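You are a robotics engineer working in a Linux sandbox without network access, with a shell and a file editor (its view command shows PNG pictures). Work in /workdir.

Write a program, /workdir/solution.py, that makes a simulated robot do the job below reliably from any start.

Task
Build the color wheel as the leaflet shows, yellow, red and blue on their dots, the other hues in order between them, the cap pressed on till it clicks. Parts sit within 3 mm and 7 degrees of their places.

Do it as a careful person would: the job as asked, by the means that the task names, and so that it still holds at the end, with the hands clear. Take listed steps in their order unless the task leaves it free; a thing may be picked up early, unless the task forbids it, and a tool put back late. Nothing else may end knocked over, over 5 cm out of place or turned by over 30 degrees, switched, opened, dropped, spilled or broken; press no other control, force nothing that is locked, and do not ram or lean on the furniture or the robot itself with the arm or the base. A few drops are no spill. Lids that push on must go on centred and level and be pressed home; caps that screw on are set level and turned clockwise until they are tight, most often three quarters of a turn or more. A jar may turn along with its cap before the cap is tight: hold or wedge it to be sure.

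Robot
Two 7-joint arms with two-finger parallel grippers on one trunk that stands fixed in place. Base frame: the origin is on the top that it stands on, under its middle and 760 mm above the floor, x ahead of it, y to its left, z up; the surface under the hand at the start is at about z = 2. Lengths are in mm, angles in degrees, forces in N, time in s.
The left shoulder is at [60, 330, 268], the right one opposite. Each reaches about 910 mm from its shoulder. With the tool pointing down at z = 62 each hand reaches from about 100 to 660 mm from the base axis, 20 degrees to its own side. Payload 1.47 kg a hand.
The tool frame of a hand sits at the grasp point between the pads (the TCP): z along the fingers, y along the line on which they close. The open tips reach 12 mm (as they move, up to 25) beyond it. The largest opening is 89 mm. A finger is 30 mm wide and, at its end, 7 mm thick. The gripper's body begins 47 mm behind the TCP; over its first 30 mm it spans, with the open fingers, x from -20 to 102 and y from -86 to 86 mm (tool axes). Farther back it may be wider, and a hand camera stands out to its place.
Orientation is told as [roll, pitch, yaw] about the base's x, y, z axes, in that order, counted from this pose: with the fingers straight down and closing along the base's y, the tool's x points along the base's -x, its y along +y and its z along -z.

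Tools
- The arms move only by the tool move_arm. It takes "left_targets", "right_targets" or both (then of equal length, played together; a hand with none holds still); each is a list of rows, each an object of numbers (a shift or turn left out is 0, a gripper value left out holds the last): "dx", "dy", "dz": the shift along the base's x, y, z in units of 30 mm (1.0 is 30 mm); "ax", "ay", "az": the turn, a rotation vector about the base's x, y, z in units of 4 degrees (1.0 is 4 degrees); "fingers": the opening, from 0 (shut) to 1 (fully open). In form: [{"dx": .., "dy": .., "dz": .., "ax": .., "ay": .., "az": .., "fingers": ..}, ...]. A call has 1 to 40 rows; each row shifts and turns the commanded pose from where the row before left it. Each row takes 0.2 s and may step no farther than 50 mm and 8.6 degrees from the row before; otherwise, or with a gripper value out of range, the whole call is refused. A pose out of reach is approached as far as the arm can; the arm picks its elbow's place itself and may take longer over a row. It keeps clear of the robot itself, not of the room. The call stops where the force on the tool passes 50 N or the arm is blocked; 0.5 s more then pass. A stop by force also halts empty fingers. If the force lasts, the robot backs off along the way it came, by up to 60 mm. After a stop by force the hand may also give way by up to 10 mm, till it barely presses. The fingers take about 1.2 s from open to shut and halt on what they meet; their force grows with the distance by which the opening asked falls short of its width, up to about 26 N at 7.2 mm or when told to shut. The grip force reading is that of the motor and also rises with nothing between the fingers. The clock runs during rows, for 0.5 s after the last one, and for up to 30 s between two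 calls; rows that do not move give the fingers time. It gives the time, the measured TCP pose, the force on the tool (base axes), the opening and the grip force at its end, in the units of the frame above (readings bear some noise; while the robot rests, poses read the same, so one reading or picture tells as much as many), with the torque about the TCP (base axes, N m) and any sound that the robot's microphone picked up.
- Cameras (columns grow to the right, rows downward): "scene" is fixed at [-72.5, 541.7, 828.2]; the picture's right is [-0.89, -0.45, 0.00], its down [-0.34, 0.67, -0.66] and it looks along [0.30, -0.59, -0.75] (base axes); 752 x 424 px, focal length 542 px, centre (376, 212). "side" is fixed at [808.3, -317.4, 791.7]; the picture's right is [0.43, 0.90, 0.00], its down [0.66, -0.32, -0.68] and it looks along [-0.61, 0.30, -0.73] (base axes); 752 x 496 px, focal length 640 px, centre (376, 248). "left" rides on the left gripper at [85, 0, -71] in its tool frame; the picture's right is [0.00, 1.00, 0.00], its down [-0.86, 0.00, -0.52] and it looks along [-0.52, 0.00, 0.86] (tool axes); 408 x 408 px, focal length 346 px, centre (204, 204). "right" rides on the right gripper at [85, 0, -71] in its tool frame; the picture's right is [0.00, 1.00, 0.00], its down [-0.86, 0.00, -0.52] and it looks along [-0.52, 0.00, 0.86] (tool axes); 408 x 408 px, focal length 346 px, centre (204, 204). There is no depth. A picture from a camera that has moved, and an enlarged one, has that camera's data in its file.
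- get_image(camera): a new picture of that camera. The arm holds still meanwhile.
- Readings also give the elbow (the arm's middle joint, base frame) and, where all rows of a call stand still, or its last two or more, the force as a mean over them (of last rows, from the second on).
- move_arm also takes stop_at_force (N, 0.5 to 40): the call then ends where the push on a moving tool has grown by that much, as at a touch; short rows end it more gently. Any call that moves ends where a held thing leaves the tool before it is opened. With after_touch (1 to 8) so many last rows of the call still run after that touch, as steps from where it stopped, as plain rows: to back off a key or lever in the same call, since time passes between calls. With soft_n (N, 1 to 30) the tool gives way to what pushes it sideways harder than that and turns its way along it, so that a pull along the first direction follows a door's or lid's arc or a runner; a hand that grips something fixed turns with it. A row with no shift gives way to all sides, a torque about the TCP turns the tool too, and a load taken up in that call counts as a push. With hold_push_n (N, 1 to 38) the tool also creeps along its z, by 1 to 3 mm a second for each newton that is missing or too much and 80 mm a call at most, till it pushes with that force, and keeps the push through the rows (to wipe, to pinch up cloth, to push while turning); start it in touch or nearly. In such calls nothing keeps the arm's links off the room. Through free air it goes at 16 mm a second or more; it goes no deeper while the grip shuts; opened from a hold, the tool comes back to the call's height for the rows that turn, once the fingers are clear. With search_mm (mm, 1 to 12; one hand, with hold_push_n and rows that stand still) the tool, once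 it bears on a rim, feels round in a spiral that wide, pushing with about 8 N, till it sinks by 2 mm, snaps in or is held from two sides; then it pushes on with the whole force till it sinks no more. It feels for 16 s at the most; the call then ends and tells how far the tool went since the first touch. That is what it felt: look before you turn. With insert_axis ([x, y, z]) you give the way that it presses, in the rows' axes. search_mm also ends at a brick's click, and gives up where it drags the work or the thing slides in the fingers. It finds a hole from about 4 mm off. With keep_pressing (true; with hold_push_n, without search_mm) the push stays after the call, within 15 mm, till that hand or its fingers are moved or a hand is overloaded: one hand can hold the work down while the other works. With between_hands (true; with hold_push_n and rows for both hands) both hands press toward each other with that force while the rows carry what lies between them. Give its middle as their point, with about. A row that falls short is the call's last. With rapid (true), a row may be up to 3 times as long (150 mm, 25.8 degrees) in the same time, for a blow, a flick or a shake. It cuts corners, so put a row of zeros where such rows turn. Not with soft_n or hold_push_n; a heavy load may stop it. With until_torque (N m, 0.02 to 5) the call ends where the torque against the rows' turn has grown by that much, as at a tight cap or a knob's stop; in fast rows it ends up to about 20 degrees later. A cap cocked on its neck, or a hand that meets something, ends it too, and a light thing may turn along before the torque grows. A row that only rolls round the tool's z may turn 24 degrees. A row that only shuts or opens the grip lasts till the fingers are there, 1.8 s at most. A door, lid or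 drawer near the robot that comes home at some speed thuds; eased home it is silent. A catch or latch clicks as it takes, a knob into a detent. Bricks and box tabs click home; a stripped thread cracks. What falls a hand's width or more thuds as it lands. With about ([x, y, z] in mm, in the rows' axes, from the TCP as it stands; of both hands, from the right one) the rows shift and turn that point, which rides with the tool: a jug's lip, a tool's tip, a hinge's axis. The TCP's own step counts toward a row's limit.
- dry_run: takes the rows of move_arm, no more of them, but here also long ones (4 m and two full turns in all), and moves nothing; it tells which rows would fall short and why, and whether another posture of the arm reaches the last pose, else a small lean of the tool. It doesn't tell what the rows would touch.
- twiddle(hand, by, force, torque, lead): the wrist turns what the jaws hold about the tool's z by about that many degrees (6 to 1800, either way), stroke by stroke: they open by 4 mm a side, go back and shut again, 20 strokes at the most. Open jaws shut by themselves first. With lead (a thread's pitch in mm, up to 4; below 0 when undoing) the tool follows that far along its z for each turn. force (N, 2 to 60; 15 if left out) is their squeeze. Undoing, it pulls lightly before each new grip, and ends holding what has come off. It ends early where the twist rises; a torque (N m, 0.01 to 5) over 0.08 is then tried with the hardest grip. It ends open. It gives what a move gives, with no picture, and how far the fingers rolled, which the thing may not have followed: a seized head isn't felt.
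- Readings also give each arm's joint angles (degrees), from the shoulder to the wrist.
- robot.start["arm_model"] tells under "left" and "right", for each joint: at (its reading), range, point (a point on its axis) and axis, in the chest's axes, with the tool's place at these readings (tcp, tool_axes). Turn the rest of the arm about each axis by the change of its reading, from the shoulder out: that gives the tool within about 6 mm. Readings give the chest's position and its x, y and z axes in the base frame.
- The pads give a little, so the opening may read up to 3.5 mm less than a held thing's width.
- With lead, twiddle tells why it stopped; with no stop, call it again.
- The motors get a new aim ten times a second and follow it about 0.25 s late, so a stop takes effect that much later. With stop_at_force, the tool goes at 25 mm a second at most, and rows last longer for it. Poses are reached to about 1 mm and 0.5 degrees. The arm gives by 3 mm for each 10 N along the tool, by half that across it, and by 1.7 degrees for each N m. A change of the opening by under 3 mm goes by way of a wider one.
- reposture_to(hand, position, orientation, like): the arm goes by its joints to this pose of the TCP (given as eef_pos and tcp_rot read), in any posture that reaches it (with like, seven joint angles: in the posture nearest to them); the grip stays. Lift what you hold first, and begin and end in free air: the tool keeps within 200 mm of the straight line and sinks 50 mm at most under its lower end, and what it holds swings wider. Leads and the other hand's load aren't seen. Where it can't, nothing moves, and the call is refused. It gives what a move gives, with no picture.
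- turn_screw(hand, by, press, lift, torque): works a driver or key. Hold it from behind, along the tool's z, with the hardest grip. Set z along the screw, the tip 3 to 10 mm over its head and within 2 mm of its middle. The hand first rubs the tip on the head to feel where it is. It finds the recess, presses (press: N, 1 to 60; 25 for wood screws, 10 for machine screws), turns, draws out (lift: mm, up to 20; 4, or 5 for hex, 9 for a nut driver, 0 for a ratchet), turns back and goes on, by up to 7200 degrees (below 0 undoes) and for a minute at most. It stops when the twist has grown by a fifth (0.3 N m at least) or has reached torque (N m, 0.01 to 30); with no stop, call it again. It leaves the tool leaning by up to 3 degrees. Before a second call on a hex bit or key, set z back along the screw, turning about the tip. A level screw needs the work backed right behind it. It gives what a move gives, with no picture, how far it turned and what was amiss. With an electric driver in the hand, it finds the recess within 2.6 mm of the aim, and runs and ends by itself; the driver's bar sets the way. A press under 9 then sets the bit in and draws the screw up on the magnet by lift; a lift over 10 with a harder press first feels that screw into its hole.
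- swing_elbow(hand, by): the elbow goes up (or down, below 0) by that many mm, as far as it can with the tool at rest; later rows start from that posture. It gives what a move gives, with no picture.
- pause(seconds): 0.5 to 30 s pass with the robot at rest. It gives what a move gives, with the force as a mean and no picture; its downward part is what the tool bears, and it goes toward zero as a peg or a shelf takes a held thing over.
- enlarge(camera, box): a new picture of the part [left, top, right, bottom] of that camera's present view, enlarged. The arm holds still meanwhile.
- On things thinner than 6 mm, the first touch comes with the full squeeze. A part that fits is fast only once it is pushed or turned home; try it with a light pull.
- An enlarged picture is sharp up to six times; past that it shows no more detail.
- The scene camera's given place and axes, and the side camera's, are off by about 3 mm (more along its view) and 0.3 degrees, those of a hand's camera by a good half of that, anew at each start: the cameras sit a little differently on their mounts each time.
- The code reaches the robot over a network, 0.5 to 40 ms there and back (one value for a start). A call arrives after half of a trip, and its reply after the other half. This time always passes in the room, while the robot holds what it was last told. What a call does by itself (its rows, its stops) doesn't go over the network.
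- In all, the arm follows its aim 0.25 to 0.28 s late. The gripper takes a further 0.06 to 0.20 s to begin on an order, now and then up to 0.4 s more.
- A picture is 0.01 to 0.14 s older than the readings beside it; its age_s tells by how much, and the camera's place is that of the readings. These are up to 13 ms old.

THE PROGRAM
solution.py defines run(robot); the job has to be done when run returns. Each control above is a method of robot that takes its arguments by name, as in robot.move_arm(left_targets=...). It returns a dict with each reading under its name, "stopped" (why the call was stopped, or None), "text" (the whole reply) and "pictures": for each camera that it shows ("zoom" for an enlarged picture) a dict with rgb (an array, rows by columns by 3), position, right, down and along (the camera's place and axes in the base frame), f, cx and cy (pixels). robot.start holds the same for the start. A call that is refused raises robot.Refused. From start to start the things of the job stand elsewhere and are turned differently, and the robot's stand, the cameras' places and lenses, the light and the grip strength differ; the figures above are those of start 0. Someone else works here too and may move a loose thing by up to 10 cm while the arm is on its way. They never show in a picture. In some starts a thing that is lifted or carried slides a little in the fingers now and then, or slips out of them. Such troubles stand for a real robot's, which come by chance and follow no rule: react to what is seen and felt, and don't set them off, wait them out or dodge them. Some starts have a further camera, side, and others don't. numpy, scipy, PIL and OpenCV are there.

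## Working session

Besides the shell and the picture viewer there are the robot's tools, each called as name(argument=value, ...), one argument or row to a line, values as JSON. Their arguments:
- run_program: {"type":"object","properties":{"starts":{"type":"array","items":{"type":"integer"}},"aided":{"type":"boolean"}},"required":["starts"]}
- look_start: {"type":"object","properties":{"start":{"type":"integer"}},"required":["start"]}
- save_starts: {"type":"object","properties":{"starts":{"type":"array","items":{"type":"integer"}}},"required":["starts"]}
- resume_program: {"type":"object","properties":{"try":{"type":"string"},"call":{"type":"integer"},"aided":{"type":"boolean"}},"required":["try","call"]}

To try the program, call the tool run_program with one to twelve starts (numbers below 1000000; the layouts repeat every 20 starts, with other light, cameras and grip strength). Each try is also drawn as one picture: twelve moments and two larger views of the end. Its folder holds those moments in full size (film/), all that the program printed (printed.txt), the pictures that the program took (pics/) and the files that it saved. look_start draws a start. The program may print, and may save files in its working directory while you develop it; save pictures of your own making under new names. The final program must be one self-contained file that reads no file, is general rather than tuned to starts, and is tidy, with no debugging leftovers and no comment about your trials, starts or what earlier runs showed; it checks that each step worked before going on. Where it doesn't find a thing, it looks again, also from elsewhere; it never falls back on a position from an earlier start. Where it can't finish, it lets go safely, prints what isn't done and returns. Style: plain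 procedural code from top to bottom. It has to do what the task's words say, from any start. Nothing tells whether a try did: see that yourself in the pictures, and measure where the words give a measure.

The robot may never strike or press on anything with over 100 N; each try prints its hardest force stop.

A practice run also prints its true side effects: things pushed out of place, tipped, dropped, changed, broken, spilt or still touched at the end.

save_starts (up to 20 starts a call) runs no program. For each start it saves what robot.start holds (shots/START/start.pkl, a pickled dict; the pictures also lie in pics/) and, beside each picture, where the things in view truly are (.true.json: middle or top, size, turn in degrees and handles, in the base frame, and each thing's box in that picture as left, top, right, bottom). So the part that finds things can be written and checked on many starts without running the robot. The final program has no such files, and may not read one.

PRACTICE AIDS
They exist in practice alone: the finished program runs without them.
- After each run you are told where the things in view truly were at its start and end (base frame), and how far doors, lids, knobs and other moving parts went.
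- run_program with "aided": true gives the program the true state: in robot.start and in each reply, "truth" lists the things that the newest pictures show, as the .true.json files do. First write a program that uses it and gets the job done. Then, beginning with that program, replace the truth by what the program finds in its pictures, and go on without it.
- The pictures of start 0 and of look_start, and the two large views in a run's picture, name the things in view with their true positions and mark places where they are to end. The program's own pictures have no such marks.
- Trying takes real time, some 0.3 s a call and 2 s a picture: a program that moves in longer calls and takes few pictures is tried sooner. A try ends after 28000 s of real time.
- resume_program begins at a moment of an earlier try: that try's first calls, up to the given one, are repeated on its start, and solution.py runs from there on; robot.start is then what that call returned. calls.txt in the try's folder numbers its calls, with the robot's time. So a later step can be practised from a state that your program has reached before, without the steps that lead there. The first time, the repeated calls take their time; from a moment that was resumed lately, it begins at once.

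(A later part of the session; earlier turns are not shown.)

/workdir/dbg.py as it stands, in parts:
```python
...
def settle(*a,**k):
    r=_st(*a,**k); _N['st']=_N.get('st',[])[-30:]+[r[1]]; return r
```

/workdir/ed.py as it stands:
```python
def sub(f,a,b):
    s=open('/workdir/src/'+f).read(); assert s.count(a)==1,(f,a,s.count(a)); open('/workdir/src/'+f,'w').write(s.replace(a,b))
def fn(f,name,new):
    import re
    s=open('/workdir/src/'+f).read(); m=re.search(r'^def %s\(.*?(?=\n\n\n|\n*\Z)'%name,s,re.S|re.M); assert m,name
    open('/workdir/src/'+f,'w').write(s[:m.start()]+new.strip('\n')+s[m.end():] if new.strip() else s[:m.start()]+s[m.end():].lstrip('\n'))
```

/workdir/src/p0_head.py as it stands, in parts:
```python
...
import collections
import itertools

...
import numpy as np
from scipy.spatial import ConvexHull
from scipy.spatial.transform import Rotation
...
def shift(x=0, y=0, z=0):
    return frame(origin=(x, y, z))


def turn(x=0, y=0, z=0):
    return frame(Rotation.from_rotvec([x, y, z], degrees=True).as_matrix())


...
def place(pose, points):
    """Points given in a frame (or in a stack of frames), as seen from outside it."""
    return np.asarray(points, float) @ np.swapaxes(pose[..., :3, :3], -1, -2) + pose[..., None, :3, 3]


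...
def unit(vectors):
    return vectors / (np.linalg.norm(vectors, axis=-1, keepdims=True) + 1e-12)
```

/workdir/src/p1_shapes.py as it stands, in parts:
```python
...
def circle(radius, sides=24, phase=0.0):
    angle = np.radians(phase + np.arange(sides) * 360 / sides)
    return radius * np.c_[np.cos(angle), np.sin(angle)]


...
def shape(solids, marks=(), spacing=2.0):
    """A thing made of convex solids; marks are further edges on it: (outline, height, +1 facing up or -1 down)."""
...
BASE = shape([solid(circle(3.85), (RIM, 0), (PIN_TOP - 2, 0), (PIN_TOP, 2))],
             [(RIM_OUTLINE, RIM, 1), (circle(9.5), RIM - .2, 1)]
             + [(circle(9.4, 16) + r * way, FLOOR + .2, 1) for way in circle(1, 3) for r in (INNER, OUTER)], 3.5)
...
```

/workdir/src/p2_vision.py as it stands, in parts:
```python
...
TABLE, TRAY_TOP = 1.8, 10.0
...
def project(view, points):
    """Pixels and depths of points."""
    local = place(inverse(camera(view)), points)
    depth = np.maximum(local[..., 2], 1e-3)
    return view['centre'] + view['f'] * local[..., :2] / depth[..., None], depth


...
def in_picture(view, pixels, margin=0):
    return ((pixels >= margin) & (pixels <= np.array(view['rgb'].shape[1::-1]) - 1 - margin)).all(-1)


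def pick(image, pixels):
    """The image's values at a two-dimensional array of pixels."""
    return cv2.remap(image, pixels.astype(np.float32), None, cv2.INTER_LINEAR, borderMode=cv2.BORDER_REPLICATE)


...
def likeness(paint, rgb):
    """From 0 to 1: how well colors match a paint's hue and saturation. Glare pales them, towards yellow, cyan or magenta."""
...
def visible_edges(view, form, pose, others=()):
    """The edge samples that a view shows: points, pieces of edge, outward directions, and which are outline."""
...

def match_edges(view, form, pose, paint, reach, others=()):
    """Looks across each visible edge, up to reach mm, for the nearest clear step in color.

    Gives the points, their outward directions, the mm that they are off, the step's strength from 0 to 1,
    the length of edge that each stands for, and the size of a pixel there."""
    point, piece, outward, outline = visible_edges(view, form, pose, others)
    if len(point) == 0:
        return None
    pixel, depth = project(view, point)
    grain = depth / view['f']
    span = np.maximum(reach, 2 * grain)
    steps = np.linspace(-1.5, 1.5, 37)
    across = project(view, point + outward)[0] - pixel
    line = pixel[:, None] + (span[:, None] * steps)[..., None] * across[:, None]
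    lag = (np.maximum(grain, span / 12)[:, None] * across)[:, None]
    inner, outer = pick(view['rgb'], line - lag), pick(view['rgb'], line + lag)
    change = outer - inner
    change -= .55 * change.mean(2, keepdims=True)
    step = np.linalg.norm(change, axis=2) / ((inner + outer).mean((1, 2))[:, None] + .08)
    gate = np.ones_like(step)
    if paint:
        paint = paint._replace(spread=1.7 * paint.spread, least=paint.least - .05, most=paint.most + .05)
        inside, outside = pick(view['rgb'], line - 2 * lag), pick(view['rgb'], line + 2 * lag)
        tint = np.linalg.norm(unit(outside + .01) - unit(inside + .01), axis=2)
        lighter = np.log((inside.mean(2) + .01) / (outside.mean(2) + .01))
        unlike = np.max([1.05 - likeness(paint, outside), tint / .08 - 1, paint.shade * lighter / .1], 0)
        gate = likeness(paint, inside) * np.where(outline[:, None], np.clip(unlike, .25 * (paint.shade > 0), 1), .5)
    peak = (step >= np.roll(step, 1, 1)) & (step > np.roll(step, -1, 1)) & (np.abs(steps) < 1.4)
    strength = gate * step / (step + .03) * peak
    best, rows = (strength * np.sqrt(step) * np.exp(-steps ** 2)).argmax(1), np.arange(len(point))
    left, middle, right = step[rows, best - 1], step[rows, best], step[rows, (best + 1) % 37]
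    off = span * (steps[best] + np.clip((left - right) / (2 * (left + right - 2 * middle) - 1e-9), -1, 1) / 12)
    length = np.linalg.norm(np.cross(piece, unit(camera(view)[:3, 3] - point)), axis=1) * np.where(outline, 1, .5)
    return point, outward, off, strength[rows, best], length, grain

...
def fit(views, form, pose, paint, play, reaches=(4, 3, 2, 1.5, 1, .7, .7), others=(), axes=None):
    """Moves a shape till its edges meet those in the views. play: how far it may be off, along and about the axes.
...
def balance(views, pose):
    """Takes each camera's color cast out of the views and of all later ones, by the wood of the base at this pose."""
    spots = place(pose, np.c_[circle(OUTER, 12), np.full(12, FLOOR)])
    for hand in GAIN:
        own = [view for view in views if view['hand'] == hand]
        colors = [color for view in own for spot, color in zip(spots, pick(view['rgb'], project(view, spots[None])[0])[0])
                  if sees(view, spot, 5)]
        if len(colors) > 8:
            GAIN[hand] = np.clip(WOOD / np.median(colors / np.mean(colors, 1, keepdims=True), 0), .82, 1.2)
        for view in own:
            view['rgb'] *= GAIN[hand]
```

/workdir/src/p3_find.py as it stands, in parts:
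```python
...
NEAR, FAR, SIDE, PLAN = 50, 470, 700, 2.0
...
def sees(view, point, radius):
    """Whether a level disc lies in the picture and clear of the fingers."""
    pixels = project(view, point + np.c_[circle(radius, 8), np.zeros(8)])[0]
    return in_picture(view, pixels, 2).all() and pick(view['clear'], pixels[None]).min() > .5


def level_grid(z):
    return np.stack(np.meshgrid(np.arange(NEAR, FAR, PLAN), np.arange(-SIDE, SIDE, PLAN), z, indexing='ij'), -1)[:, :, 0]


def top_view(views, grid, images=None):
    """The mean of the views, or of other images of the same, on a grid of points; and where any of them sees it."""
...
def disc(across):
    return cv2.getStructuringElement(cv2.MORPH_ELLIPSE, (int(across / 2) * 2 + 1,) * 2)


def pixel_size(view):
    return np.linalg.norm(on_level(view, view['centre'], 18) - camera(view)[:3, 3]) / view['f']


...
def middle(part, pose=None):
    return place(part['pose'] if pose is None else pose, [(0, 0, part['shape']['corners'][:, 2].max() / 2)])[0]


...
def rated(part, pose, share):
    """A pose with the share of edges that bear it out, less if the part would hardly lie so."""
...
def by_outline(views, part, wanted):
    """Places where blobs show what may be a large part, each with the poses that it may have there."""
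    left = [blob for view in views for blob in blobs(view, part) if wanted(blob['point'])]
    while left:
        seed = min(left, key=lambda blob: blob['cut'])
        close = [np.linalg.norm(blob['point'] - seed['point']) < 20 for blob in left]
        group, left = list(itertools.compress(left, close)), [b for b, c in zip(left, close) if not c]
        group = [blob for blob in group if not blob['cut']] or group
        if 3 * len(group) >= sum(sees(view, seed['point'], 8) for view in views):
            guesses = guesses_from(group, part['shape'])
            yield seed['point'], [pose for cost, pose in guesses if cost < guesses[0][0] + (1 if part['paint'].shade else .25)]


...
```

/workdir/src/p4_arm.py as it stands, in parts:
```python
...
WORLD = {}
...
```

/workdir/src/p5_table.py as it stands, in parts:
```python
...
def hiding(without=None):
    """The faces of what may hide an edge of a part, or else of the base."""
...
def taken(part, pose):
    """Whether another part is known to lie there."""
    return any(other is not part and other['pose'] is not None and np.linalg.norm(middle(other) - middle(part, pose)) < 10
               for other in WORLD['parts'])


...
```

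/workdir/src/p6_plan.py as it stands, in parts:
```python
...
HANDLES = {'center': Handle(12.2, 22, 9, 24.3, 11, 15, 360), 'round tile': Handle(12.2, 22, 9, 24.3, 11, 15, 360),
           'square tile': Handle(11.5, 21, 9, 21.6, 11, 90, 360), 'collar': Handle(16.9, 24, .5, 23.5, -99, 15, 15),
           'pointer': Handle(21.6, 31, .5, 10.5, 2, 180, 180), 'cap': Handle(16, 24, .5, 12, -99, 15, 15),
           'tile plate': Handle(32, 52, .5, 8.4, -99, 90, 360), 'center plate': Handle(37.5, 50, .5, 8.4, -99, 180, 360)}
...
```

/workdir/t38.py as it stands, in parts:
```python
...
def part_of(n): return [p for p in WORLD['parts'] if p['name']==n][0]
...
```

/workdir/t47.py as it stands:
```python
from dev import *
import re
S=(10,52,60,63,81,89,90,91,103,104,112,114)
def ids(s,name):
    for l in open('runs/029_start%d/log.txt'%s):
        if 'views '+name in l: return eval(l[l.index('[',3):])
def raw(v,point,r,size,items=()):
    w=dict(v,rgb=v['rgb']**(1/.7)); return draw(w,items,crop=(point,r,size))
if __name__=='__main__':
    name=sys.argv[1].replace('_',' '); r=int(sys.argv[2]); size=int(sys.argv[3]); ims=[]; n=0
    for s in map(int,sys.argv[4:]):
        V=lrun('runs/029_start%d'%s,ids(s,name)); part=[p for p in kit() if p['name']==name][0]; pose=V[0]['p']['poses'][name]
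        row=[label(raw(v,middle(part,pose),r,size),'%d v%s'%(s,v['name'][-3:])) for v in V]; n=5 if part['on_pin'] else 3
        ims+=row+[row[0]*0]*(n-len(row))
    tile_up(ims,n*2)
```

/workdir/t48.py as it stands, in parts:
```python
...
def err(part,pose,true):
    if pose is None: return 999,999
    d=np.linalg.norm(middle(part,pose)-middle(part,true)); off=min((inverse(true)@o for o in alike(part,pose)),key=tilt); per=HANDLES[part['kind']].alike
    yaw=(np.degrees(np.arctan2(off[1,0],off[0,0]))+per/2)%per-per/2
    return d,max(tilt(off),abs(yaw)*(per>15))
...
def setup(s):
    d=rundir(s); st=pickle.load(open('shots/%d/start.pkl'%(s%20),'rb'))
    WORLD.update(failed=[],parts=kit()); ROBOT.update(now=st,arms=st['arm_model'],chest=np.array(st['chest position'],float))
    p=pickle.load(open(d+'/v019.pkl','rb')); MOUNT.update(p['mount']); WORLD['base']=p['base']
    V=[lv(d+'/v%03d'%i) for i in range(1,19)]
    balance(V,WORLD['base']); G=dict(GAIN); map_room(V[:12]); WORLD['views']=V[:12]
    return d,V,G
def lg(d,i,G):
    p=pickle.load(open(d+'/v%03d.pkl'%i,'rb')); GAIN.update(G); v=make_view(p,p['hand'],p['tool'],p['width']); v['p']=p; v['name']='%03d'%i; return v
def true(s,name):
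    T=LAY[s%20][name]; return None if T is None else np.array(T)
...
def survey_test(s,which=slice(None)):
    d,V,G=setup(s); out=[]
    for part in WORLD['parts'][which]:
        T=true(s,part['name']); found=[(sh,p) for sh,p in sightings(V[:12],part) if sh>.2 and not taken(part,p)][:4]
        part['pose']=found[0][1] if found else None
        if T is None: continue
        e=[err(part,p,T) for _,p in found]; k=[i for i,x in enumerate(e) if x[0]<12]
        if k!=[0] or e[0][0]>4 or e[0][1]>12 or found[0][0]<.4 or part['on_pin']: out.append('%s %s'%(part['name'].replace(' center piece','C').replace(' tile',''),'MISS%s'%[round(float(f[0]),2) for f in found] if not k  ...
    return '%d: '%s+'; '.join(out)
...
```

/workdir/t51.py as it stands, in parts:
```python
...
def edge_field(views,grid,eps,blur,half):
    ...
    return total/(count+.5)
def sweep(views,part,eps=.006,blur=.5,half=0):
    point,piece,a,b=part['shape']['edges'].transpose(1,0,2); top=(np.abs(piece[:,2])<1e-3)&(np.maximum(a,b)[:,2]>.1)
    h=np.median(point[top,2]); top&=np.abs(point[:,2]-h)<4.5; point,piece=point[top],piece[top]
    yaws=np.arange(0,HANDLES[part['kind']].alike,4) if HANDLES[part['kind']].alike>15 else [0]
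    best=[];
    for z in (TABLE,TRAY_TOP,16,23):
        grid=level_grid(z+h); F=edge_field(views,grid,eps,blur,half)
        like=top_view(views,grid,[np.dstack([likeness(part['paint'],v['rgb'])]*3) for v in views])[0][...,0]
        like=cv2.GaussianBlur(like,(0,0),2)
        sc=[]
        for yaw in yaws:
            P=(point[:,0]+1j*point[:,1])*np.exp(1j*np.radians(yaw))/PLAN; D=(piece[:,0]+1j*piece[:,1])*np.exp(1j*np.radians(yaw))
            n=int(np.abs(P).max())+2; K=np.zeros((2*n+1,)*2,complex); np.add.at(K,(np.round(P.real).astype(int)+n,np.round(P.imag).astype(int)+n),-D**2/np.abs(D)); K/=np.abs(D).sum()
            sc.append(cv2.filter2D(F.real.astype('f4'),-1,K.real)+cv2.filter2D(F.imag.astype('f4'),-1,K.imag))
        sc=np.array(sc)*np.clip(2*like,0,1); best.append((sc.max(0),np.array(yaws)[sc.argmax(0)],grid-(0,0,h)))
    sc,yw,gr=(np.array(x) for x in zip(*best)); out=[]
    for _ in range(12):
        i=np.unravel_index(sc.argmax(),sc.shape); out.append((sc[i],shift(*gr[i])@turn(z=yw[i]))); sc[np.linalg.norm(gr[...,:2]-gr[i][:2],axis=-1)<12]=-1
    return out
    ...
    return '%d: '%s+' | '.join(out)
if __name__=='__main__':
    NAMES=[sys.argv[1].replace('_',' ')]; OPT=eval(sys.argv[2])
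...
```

```bash
cd /workdir && export OMP_NUM_THREADS=1 && cat > t52.py <<'E'
from t51 import *
import t51
def two(views,part,T,n):
    t=time.time(); f=sweep(views,part,.005,.5,0,n); t1=time.time()-t; others=hiding(part); r=[]
    k=[i for i,x in enumerate(f) if err(part,x[1],T)[0]<7 and err(part,x[1],T)[1]<10]
    for sc,pose in f:
        showing=[v for v in views if sees(v,middle(part,pose),8)]
        if len(showing)>1 and not taken(part,pose): r.append(rated(part,*fit(showing,part['shape'],pose,part['paint'],(15,15,5,.2,.2,20),(3,2,1.2))))
    r.sort(key=lambda x:-x[0]); k2=[i for i,x in enumerate(r) if err(part,x[1],T)[0]<4]; t2=time.time()-t
    q=sorted([rated(part,*settle([v for v in views if sees(v,middle(part,p),8)],part,p,others=others)) for _,p in r[:8]],key=lambda x:-x[0]); k3=[i for i,x in enumerate(q) if err(part,x[1],T)[0]<4]
    tr=rated(part,*settle([v for v in views if sees(v,middle(part,T),8)],part,T,others=others))[0]
    return 'rank %s>%s>%s true %.0f best %s false %s (%.0f,%.0fs)'%(k[:1],k2[:1],k3[:1],100*tr,[round(100*q[i][0]) for i in k3[:1]],[round(100*x[0]) for i,x in enumerate(q) if i not in k3][:3],t1,t2)
def tw_test(s):
    d,V,G=setup(s); part=part_of(NAME); T=true(s,NAME)
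    for p in WORLD['parts']: p['pose']=true(s,p['name'])
    return '%d: %s || %s'%(s,two(V[:12],part,T,150),two([lg(d,i,G) for i in ids(s,NAME)[:2]],part,T,40))
if __name__=='__main__':
    NAME=sys.argv[1].replace('_',' ')
    with Pool(2) as P:
        for r in P.imap(tw_test,[int(a) for a in sys.argv[2:]] or S): print(r,flush=True)
E
sed -i 's/def sweep(views,part,eps=.006,blur=.5,half=0)/def sweep(views,part,eps=.006,blur=.5,half=0,N=12)/; s/for _ in range(12):/for _ in range(N):/' t51.py; time python t52.py cap; python t52.py pointer 52 81 91 112;  python t52.py yellow_center_piece 89 112; python t52.py red_center_piece 91 103;  python t52.py collar 91 114
```

```text
10: rank [0]>[0]>[0] true 71 best [70] false [46, 45, 44] (7,13s) || rank [0]>[0]>[0] true 82 best [82] false [60, 28, 28] (2,2s)
52: rank []>[]>[] true 30 best [] false [52, 49, 48] (7,11s) || rank []>[15]>[] true 70 best [] false [49, 48, 48] (2,3s)
60: rank [12]>[0]>[0] true 65 best [63] false [51, 51, 48] (7,13s) || rank [2]>[0]>[0] true 76 best [77] false [26, 23, 23] (2,2s)
63: rank [0]>[0]>[0] true 67 best [67] false [50, 49, 47] (7,10s) || rank [0]>[0]>[0] true 78 best [77] false [36, 36, 30] (2,2s)
81: rank [7]>[0]>[0] true 64 best [64] false [54, 48, 47] (7,11s) || rank [0]>[0]>[0] true 68 best [68] false [45, 45, 39] (2,2s)
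89: rank [110]>[]>[] true 36 best [] false [50, 49, 48] (8,13s) || rank [0]>[0]>[0] true 63 best [58] false [44, 43, 43] (1,2s)
90: rank [1]>[0]>[0] true 62 best [62] false [48, 47, 46] (7,11s) || rank []>[]>[] true 61 best [] false [43, 39, 31] (2,2s)
91: rank [13]>[0]>[0] true 67 best [67] false [52, 44, 42] (7,11s) || rank [0]>[0]>[0] true 78 best [78] false [27, 22, 13] (2,2s)
103: rank [102]>[]>[] true 53 best [] false [56, 47, 45] (7,10s) || rank []>[8]>[] true 69 best [] false [40, 31, 31] (1,2s)
104: rank []>[]>[] true 39 best [] false [50, 48, 47] (7,11s) || rank []>[]>[] true 70 best [] false [42, 41, 36] (1,2s)
112: rank []>[]>[] true 38 best [] false [53, 51, 49] (6,9s) || rank [0]>[0]>[0] true 71 best [70] false [49, 48, 46] (2,2s)
114: rank [4]>[0]>[0] true 63 best [63] false [48, 47, 47] (6,11s) || rank []>[11]>[] true 65 best [] false [41, 37, 36] (2,2s)
52: rank [38]>[0]>[0] true 68 best [68] false [48, 48, 47] (19,29s) || rank [1]>[0]>[0] true 77 best [77] false [42, 36, 33] (14,15s)
81: rank [5]>[0]>[0] true 68 best [68] false [48, 47, 47] (20,29s) || rank [0]>[0]>[0] true 72 best [72] false [38, 34, 30] (15,16s)
91: rank [0]>[0]>[0] true 75 best [74] false [49, 49, 45] (20,30s) || rank [0]>[0]>[0] true 83 best [83] false [49, 36, 32] (16,18s)
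112: rank [1]>[0]>[0] true 73 best [73] false [49, 49, 47] (20,30s) || rank [0]>[0]>[0] true 80 best [80] false [40, 37, 37] (16,17s)
89: rank [0]>[0]>[0] true 47 best [47] false [34, 28, 20] (36,45s) || rank [0]>[0]>[0] true 73 best [73] false [28, 24, 16] (31,32s)
112: rank [0]>[0]>[0] true 47 best [47] false [24, 17, 15] (36,46s) || rank [0]>[0]>[0] true 81 best [82] false [28, 19, 17] (30,31s)
91: rank [0]>[0]>[0] true 51 best [51] false [32, 18, 14] (37,45s) || rank [0]>[0]>[0] true 63 best [63] false [21, 16, 9] (31,32s)
103: rank [0]>[0]>[0] true 58 best [59] false [22, 20, 16] (37,43s) || rank [0]>[0]>[0] true 72 best [72] false [34, 23, 13] (33,34s)
91: rank [0]>[0]>[0] true 66 best [66] false [41, 40, 35] (7,11s) || rank [0]>[0]>[0] true 75 best [75] false [34, 28, 21] (2,3s)
114: rank []>[]>[] true 59 best [] false [40, 37, 36] (7,13s) || rank []>[]>[] true 67 best [] false [32, 30, 30] (2,2s)
real	2m4.809s
user	3m50.362s
sys	0m6.565s
```

```bash
cd /workdir && export OMP_NUM_THREADS=1 && cat > t53.py <<'E'
from t51 import *
from scipy.ndimage import maximum_filter
def ring(F,r):
    P=circle(r,48)@(1,1j); n=int(r/PLAN)+2; K=np.zeros((2*n+1,)*2,complex); np.add.at(K,(np.round(P.real/PLAN).astype(int)+n,np.round(P.imag/PLAN).astype(int)+n),(P/r)**2/48)
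    return cv2.filter2D(F.real.astype('f4'),-1,K.real)+cv2.filter2D(F.imag.astype('f4'),-1,K.imag)
def rank(sc,grid,T):
    pk=(sc==maximum_filter(sc,5))&(sc>0); P=grid[pk][np.argsort(-sc[pk])]; k=np.nonzero(np.linalg.norm(P[:,:2]-T[:2,3],axis=1)<4)[0]
    return int(k[0]) if len(k) else -1
def field2(view,eps,blur):
    im=cv2.GaussianBlur(view['rgb'],(0,0),max(blur/pixel_size(view),.01)); k=32*pixel_size(view)
    dx,dy=cv2.Scharr(im,-1,1,0)/k,cv2.Scharr(im,-1,0,1)/k
    return np.dstack([(dx*dx-dy*dy).mean(2),(2*dx*dy).mean(2)])/((dx*dx+dy*dy).mean(2)+eps**2)[...,None]*(view['clear'][...,None]>.9)
def exact(views,part,grid,eps,blur,n=25):
    tot,cnt=np.zeros(grid.shape[:2]),np.zeros(grid.shape[:2])
    for v in views:
        F=field2(v,eps,blur).astype('f4'); px=project(v,grid+(0,0,8))[0]; seen=in_picture(v,px,10)*pick(v['clear'],px)>.9
        for i in range(0,grid.shape[0],n):
            for j in range(0,grid.shape[1],n):
                m=np.zeros_like(seen); m[i:i+n,j:j+n]=seen[i:i+n,j:j+n]
                if m.any():
                    c=grid[m].mean(0); point,piece,_,ol=visible_edges(dict(v,fingers=[]),part['shape'],shift(*c))
                    if len(point)==0: continue
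                    d=(project(v,point+piece)[0]-project(v,point)[0])@(1,1j); w=np.abs(d)*np.where(ol,1,.3); D=-(d/np.abs(d))**2*w/w.sum()
                    f=pick(F,project(v,point+(grid[m]-c)[:,None])[0]); tot[m]+=f[...,0]@D.real+f[...,1]@D.imag; cnt[m]+=1
    return tot/(cnt+.7)
def c_test(s):
    d,V,G=setup(s); part=part_of('cap'); T=true(s,'cap'); out=[]
    for views in (V[:12],[lg(d,i,G) for i in ids(s,'cap')[:2]]):
        grid=level_grid(TRAY_TOP); like=cv2.GaussianBlur(top_view(views,level_grid(20),[np.dstack([likeness(part['paint'],v['rgb'])]*3) for v in views])[0][...,0],(0,0),2); like=np.clip(2*like,0,1)
        R={h:ring(edge_field(views,level_grid(TRAY_TOP+h),.005,.5,0),7.7) for h in (1,7,13.5)}
        t=time.time(); E=[exact(views,part,grid,e,b) for e,b in ((.005,.8),(.003,.8),(.005,.4))]; t=time.time()-t
        out.append('top %d two %d three %d exact %s %.0fs'%(rank(R[13.5]*like,grid,T),rank((R[13.5]+R[1])*like,grid,T),rank(sum(R.values())*like,grid,T),[rank(e*like,grid,T) for e in E],t/3))
    return '%d: '%s+' || '.join(out)
if __name__=='__main__':
    with Pool(2) as P:
        for r in P.imap(c_test,[int(a) for a in sys.argv[1:]] or S): print(r,flush=True)
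E
time python t53.py
```

```text
10: top 0 two 0 three 1 exact [0, 0, 0] 6s || top 0 two 0 three 0 exact [0, 0, 0] 0s
52: top -1 two -1 three -1 exact [337, 405, 210] 6s || top -1 two 0 three -1 exact [0, 0, 0] 0s
60: top 10 two 7 three 9 exact [3, 3, 2] 6s || top 1 two 1 three 0 exact [0, 0, 0] 0s
63: top 0 two 0 three 0 exact [0, 0, 0] 6s || top 0 two 0 three 0 exact [0, 0, 0] 0s
81: top 1 two 9 three 10 exact [3, 3, 1] 6s || top 0 two 0 three 0 exact [0, 0, 0] 0s
89: top -1 two -1 three -1 exact [33, 27, 25] 6s || top -1 two 0 three 0 exact [0, 0, -1] 0s
90: top 1 two 5 three 5 exact [1, 1, 0] 6s || top 0 two 0 three 0 exact [0, 0, 0] 0s
91: top 7 two 5 three 9 exact [1, 2, 0] 6s || top 0 two 0 three 0 exact [0, 0, 0] 0s
103: top 101 two 45 three 42 exact [7, 9, 6] 6s || top -1 two 0 three 0 exact [0, 0, 0] 0s
104: top 60 two -1 three -1 exact [74, 103, 42] 6s || top -1 two 0 three -1 exact [0, 0, 0] 0s
112: top -1 two 146 three 154 exact [26, 28, 19] 6s || top 0 two 0 three 0 exact [0, 0, 0] 0s
114: top 7 two 7 three 8 exact [2, 3, 0] 6s || top 0 two 0 three 0 exact [0, 0, 0] 0s
real	2m18.352s
user	4m28.207s
sys	0m1.912s
```

```bash
cd /workdir && export OMP_NUM_THREADS=1 && cat > e3.py <<'E'
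from ed import *
sub('p2_vision.py','''    inner, outer = pick(view['rgb'], line - lag), pick(view['rgb'], line + lag)
    change = outer - inner
    change -= .55 * change.mean(2, keepdims=True)
    step = np.linalg.norm(change, axis=2) / ((inner + outer).mean((1, 2))[:, None] + .08)
    gate = np.ones_like(step)
''','''    step, along = (color_steps(view['rgb'], line, way) for way in (lag, lag[..., ::-1] * (1, -1)))
    gate = np.clip(KA - KB * along / (step + 1e-6), 0, 1)
''')
sub('p2_vision.py','''        gate = likeness(paint, inside) *''','''        gate *= likeness(paint, inside) *''')
sub('p2_vision.py','''def match_edges(''','''KA, KB = 1.6, 1.6


def color_steps(image, lines, lag):
    """How much the color changes over a lag to either side of each pixel of some lines, for the brightness of that line."""
    before, after = pick(image, lines - lag), pick(image, lines + lag)
    change = after - before
    change -= .55 * change.mean(2, keepdims=True)
    return np.linalg.norm(change, axis=2) / ((before + after).mean((1, 2))[:, None] + .08)


def match_edges(''')
E
python e3.py; cat > t54.py <<'E'
# true and false shares under different orientation gates
from t48 import *
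import dev
def sh_test(s):
    d,V,G=setup(s); rng=np.random.default_rng(s); out={}
    for p in WORLD['parts']: p['pose']=true(s,p['name'])
    for name in ('yellow center piece','collar','pointer','cap'):
        part=part_of(name); T=part['pose']; C=[lg(d,i,G) for i in ids(s,name)[:2]]; others=hiding(part); W=[v for v in V[:12] if sees(v,middle(part),8)]
        F=[shift(*(rng.uniform(14,45)*circle(1,1,rng.uniform(0,360))[0]),0)@T@turn(z=rng.uniform(0,360)) for _ in range(25)]
        for k in KS:
            dev.KA,dev.KB=k
            for tag,views in (('c',C),('s',W)):
                f=[settle(views,part,x,(3,2,1.5,1),others) for x in F]; f=[x[1] for x in f if err(part,x[0],T)[0]>10]
                out[name[:3],tag,k]=(settle(views,part,T,others=others)[1],max(f))
    for k in KS:
        dev.KA,dev.KB=k; out['base','c',k]=(np.median([fit([v],BASE,WORLD['base'],None,(5,5,2,.5,.5,4),(3,2,1.5,1,1))[1] for v in V[12:]]),np.median([fit([v],BASE,shift(30,20)@WORLD['base'],None,(5,5,2,.5,.5,4),(3,2,1.5,1,1))[1] for v in V[12:]]))
    return out
KS=[(1,0),(1.6,1.6),(2,2.6),(1.5,2.2)]
if __name__=='__main__':
    with Pool(2) as P: R=P.map(sh_test,S)
    for key in R[0]:
        a=100*np.array([r[key] for r in R]); print(key,'true min %.0f med %.0f | false med %.0f max %.0f'%(a[:,0].min(),np.median(a[:,0]),np.median(a[:,1]),a[:,1].max()))
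E
time python t54.py | sort
```

```text
Still running in the background as job /tmp/bash_jobs.1000/97135f5bf98f (pid 4033).
```

```bash
cat /tmp/bash_jobs.1000/97135f5bf98f/stdout /tmp/bash_jobs.1000/97135f5bf98f/stderr | head -50; ps aux | grep t54 | head -5
```

```text
agent     4370  0.0  0.0   4320  2684 ?        S    01:14   0:00 grep t54
```

```bash
cat /tmp/bash_jobs.1000/97135f5bf98f/stdout | cut -c1-100
```

```text
('base', 'c', (1, 0)) true min 87 med 95 | false med 38 max 43
('base', 'c', (1.5, 2.2)) true min 83 med 91 | false med 15 max 18
('base', 'c', (1.6, 1.6)) true min 86 med 93 | false med 20 max 24
('base', 'c', (2, 2.6)) true min 85 med 92 | false med 18 max 22
('cap', 'c', (1, 0)) true min 61 med 70 | false med 32 max 46
('cap', 'c', (1.5, 2.2)) true min 57 med 66 | false med 20 max 29
('cap', 'c', (1.6, 1.6)) true min 59 med 68 | false med 24 max 36
('cap', 'c', (2, 2.6)) true min 58 med 68 | false med 21 max 30
('cap', 's', (1, 0)) true min 30 med 62 | false med 30 max 40
('cap', 's', (1.5, 2.2)) true min 20 med 49 | false med 17 max 24
('cap', 's', (1.6, 1.6)) true min 24 med 56 | false med 20 max 29
('cap', 's', (2, 2.6)) true min 22 med 54 | false med 19 max 26
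('col', 'c', (1, 0)) true min 75 med 86 | false med 24 max 30
('col', 'c', (1.5, 2.2)) true min 73 med 83 | false med 13 max 17
('col', 'c', (1.6, 1.6)) true min 74 med 85 | false med 17 max 22
('col', 'c', (2, 2.6)) true min 74 med 84 | false med 15 max 18
('col', 's', (1, 0)) true min 66 med 78 | false med 22 max 34
('col', 's', (1.5, 2.2)) true min 56 med 73 | false med 10 max 17
('col', 's', (1.6, 1.6)) true min 60 med 76 | false med 13 max 23
('col', 's', (2, 2.6)) true min 59 med 75 | false med 12 max 21
('poi', 'c', (1, 0)) true min 77 med 87 | false med 30 max 34
('poi', 'c', (1.5, 2.2)) true min 72 med 83 | false med 17 max 21
('poi', 'c', (1.6, 1.6)) true min 75 med 85 | false med 21 max 27
('poi', 'c', (2, 2.6)) true min 74 med 84 | false med 19 max 23
('poi', 's', (1, 0)) true min 72 med 80 | false med 32 max 37
('poi', 's', (1.5, 2.2)) true min 61 med 75 | false med 21 max 25
('poi', 's', (1.6, 1.6)) true min 66 med 78 | false med 24 max 29
('poi', 's', (2, 2.6)) true min 64 med 77 | false med 23 max 27
('yel', 'c', (1, 0)) true min 71 med 89 | false med 17 max 27
('yel', 'c', (1.5, 2.2)) true min 72 med 89 | false med 18 max 38
('yel', 'c', (1.6, 1.6)) true min 71 med 89 | false med 18 max 38
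('yel', 'c', (2, 2.6)) true min 71 med 89 | false med 19 max 39
('yel', 's', (1, 0)) true min 47 med 71 | false med 18 max 31
('yel', 's', (1.5, 2.2)) true min 43 med 67 | false med 16 max 28
('yel', 's', (1.6, 1.6)) true min 45 med 70 | false med 17 max 29
('yel', 's', (2, 2.6)) true min 44 med 69 | false med 16 max 28
```

```bash
cd /workdir && export OMP_NUM_THREADS=1 && cat > e3.py <<'E'
from ed import *
sub('p2_vision.py','KA, KB = 1.6, 1.6\n\n\n','')
sub('p2_vision.py','KA - KB * along','2 - 2.5 * along')
sub('p2_vision.py','''                  if sees(view, spot, 5)]''','''                  if sees(view, spot, 5) and color.max() < .85]''')
sub('p2_vision.py','for the nearest clear step in color.','for the nearest clear step in color that runs the same way.')
sub('p0_head.py','from scipy.spatial import ConvexHull','from scipy.ndimage import maximum_filter\nfrom scipy.spatial import ConvexHull')
fn('p3_find.py','sightings','''
def edge_runs(views, grid):
    """Which way the views' edges run on a grid of points: complex numbers of twice that angle, small for faint edges."""
    total, count = 0, .5
    for view in views:
        colors, seen = top_view([view], grid, [cv2.GaussianBlur(view['rgb'], (0, 0), .5 / pixel_size(view))])
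        slope = (cv2.Scharr(colors, -1, 0, 1) + 1j * cv2.Scharr(colors, -1, 1, 0)) / (32 * PLAN)
        seen = cv2.erode(seen.astype(np.uint8), disc(3))
        total, count = total - seen * (slope ** 2).mean(2) / ((np.abs(slope) ** 2).mean(2) + .005 ** 2), count + seen
    return (total / count).astype(np.complex64)


def by_edges(views, part, wanted):
    """Places where edges run like the level ones of the upright part, in whatever light; each with its pose there."""
    def score(ground, yaw):
        cells = np.round(place(turn(z=yaw), point)[:, :2] / PLAN).astype(int)
        ways = (unit(place(turn(z=yaw), piece))[:, :2] @ (1, -1j)).astype(np.complex64) ** 2
        return sum((np.roll(runs(round((ground + z) / 4)), -cell, (0, 1)) * way).real for cell, way, z in zip(cells, ways, point[:, 2]))

    edges, period = part['shape']['edges'], HANDLES[part['kind']].alike
    edges = edges[(np.abs(edges[:, 1, 2]) < 1e-3) & (edges[:, 2:, 2].max(1) > -.5)]
    point, piece = edges[::len(edges) // 60 + 1, :2].transpose(1, 0, 2)
    painted, seen = top_view(views, level_grid(18), [np.dstack([likeness(part['paint'], view['rgb'])] * 3) for view in views])
    area = np.ix_(seen.any(1), seen.any(0))
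    grid, yaws, grounds = level_grid(0)[area], range(0, period, 4) if period > 15 else [0], (TABLE, TRAY_TOP, 16, 22)
    runs = functools.cache(lambda level: edge_runs(views, grid + (0, 0, 4 * level)))
    gate, peaks = np.clip(2 * cv2.GaussianBlur(painted[area][..., 0], (0, 0), 2), 0, 1) * wanted(grid), []
    for ground in grounds:
        scores = np.array([score(ground, yaw) for yaw in yaws])
        best = scores.max(0) * gate
        peaks += [(best[i, j], shift(*grid[i, j, :2], ground) @ turn(z=yaws[scores[:, i, j].argmax()]))
                  for i, j in np.argwhere((best == maximum_filter(best, 5)) & (best > .3 * max(best.max(), 1)))]
    tried = [rated(part, *fit(showing(views, middle(part, pose)), part['shape'], pose, part['paint'], (15, 15, 5, .2, .2, 20), (3, 2, 1.2)))
             for _, pose in best_first(peaks)[:12 * len(views) + 20]]
    for _, pose in distinct(part, tried)[:4]:
        yield middle(part, pose), [pose]


def showing(views, point):
    return [view for view in views if sees(view, point, 8)]


def best_first(scored):
    return sorted(scored, key=lambda one: -one[0])


def distinct(part, scored):
    """Of scored poses of a part, the best one for each place, the best of all first."""
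    kept = []
    for share, pose in best_first(scored):
        if all(np.linalg.norm(middle(part, pose) - middle(part, other)) > 8 for _, other in kept):
            kept.append((share, pose))
    return kept


def sightings(views, part, near=np.zeros(3), within=np.inf, others=()):
    """Where the part may be in the views, by its color or else by its edges: (how well it fits, pose), the best first."""
    found = []
    for search in (by_spot if part['kind'] in ('collar', 'cap') else by_outline, by_edges):
        if len(views) < 2 or any(share > .58 and not taken(part, pose) for share, pose in found):
            break
        for point, guesses in search(views, part, lambda points: np.linalg.norm(points[..., :2] - near[:2], axis=-1) < within):
            some = showing(views, point)
            if len(some) > 1:
                found += best_first(rated(part, *settle(some, part, guess, (4, 3, 2, 1.5, 1), others)) for guess in guesses)[:1]
    return distinct(part, found)
''')
sub('p3_find.py',">= sum(sees(view, seed['point'], 8) for view in views):",">= len(showing(views, seed['point'])):")
sub('p0_head.py','import itertools','import functools\nimport itertools')
E
python e3.py; time python t48.py survey
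```

```text
10: collar 0.83(1/0)[0.21]; pointer 0.78(1/0); cap 0.69(1/0)
52: collar 0.73(0/0); pointer MISS[0.41, 0.4, 0.4, 0.38]; cap MISS[0.45]
60: collar 0.63(1/0); pointer 0.73(0/0); cap 0.55(0/0)[0.28]
63: collar 0.78(0/0); pointer 0.73(0/0)[0.29]; cap 0.65(0/0)[0.32]
81: collar 0.68(0/0); pointer 0.61(0/0)[0.41]; cap 0.57(1/0)[0.41]
89: collar 0.74(1/0); pointer 0.69(1/0)[0.2]; cap MISS[0.38]
90: collar 0.77(1/0); pointer 0.74(1/0); cap 0.55(1/0)[0.3]
91: collar 0.63(0/0)[0.29]; pointer 0.73(1/0); cap 0.58(1/0)[0.36]
103: collar 0.81(1/0); pointer 0.74(1/0)[0.3]; cap MISS[0.42, 0.42, 0.41, 0.22]
104: collar 0.77(0/0)[0.2]; pointer 0.72(1/0)[0.29]; cap MISS[0.27]
112: collar 0.77(0/0); pointer 0.71(1/0)[0.32]; cap MISS[0.45, 0.43, 0.43]
114: collar 0.49(0/0)[0.32]; pointer 0.74(0/0)[0.2]; cap 0.57(1/4)[0.29]
real	8m11.950s
user	15m26.322s
sys	0m9.388s
```

```bash
cd /workdir && export OMP_NUM_THREADS=1 && time python t48.py close
```

```text
10: blu 93|93 93|93; red 75|73 87|87; yel 77|77 77|77; col 90(1.6/0)|89(2/0) 89(1.5/0)|88(2/0); poi 33(0.8/5)|82 84|84; cap 81|81 83|83
52: blu 89|88 85|85; red 80|79 77|77; yel 93|93 92|91; col 84|85 86|85; poi 52|74 72|72; cap 67|66 55|25(28/0)
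60: blu 92|92 88|88; red 83|81 84|83; yel 75|75 78|77; col 82|65(2/7) 81|79; poi 82|58(3/6) 29|79; cap 71|73 74|75
63: blu 91|91 94|94; red 93|93 93|93; yel 90|90 91|91; col 86|86 88|88; poi 83|83 29(0.8/4)|80; cap 77|75 78|76
81: blu 86|86 86|86; red 86|86 94|94; yel 94|94 93|93; col 84|83 82|83; poi 25(2.3/4)|69 72|71; cap 63|62 73|72
89: blu 84|84 87|86; red 75|74 84|82; yel 57|72 69|65; col 87|87 80|82; poi 36(5.5/15)|79 80|67; cap 59(1.2/6)|60(1/6) 60(1.4/6)|62(1/6)
90: blu 93|93 93|93; red 89|88 90|90; yel 89|88 89|89; col 82(1.4/0)|82 36(2.3/9)|59(2/0); poi 81|81 62(0.4/5)|83; cap 55|57 63|62
91: blu 94|94 94|94; red 68|68 79|79; yel 93|93 92|93; col 77|74 69|69; poi 81|80 33(1.2/8)|75; cap 76|77 49|76
103: blu 93|93 94|94; red 71|69 79|80; yel 93|93 93|93; col 85|85 88|88; poi 82|82 83(1.2/0)|83; cap 43(1.2/14)|27(47/4) 73|72
104: blu 94|94 95|95; red 90|90 93|93; yel 89|89 89|89; col 85|84 90|90; poi 80|80 81|80; cap 68|68 34(2.5/13)|67
112: blu 91|90 84|83; red 87|87 87|87; yel 81|81 78|78; col 84|84 84|83; poi 78(1.6/0)|78(2/0) 84|66(3/8); cap 68|67 67|66
114: blu 80|78 81|77; red 86(1.4/5)|85(2/5) 86(1.6/4)|85(2/4); yel 69|69 28(4.3/1)|69; col 63|64 60|59; poi 77|77 79|79; cap 62|61 60|60
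real	3m15.236s
user	5m58.673s
sys	0m3.085s
```

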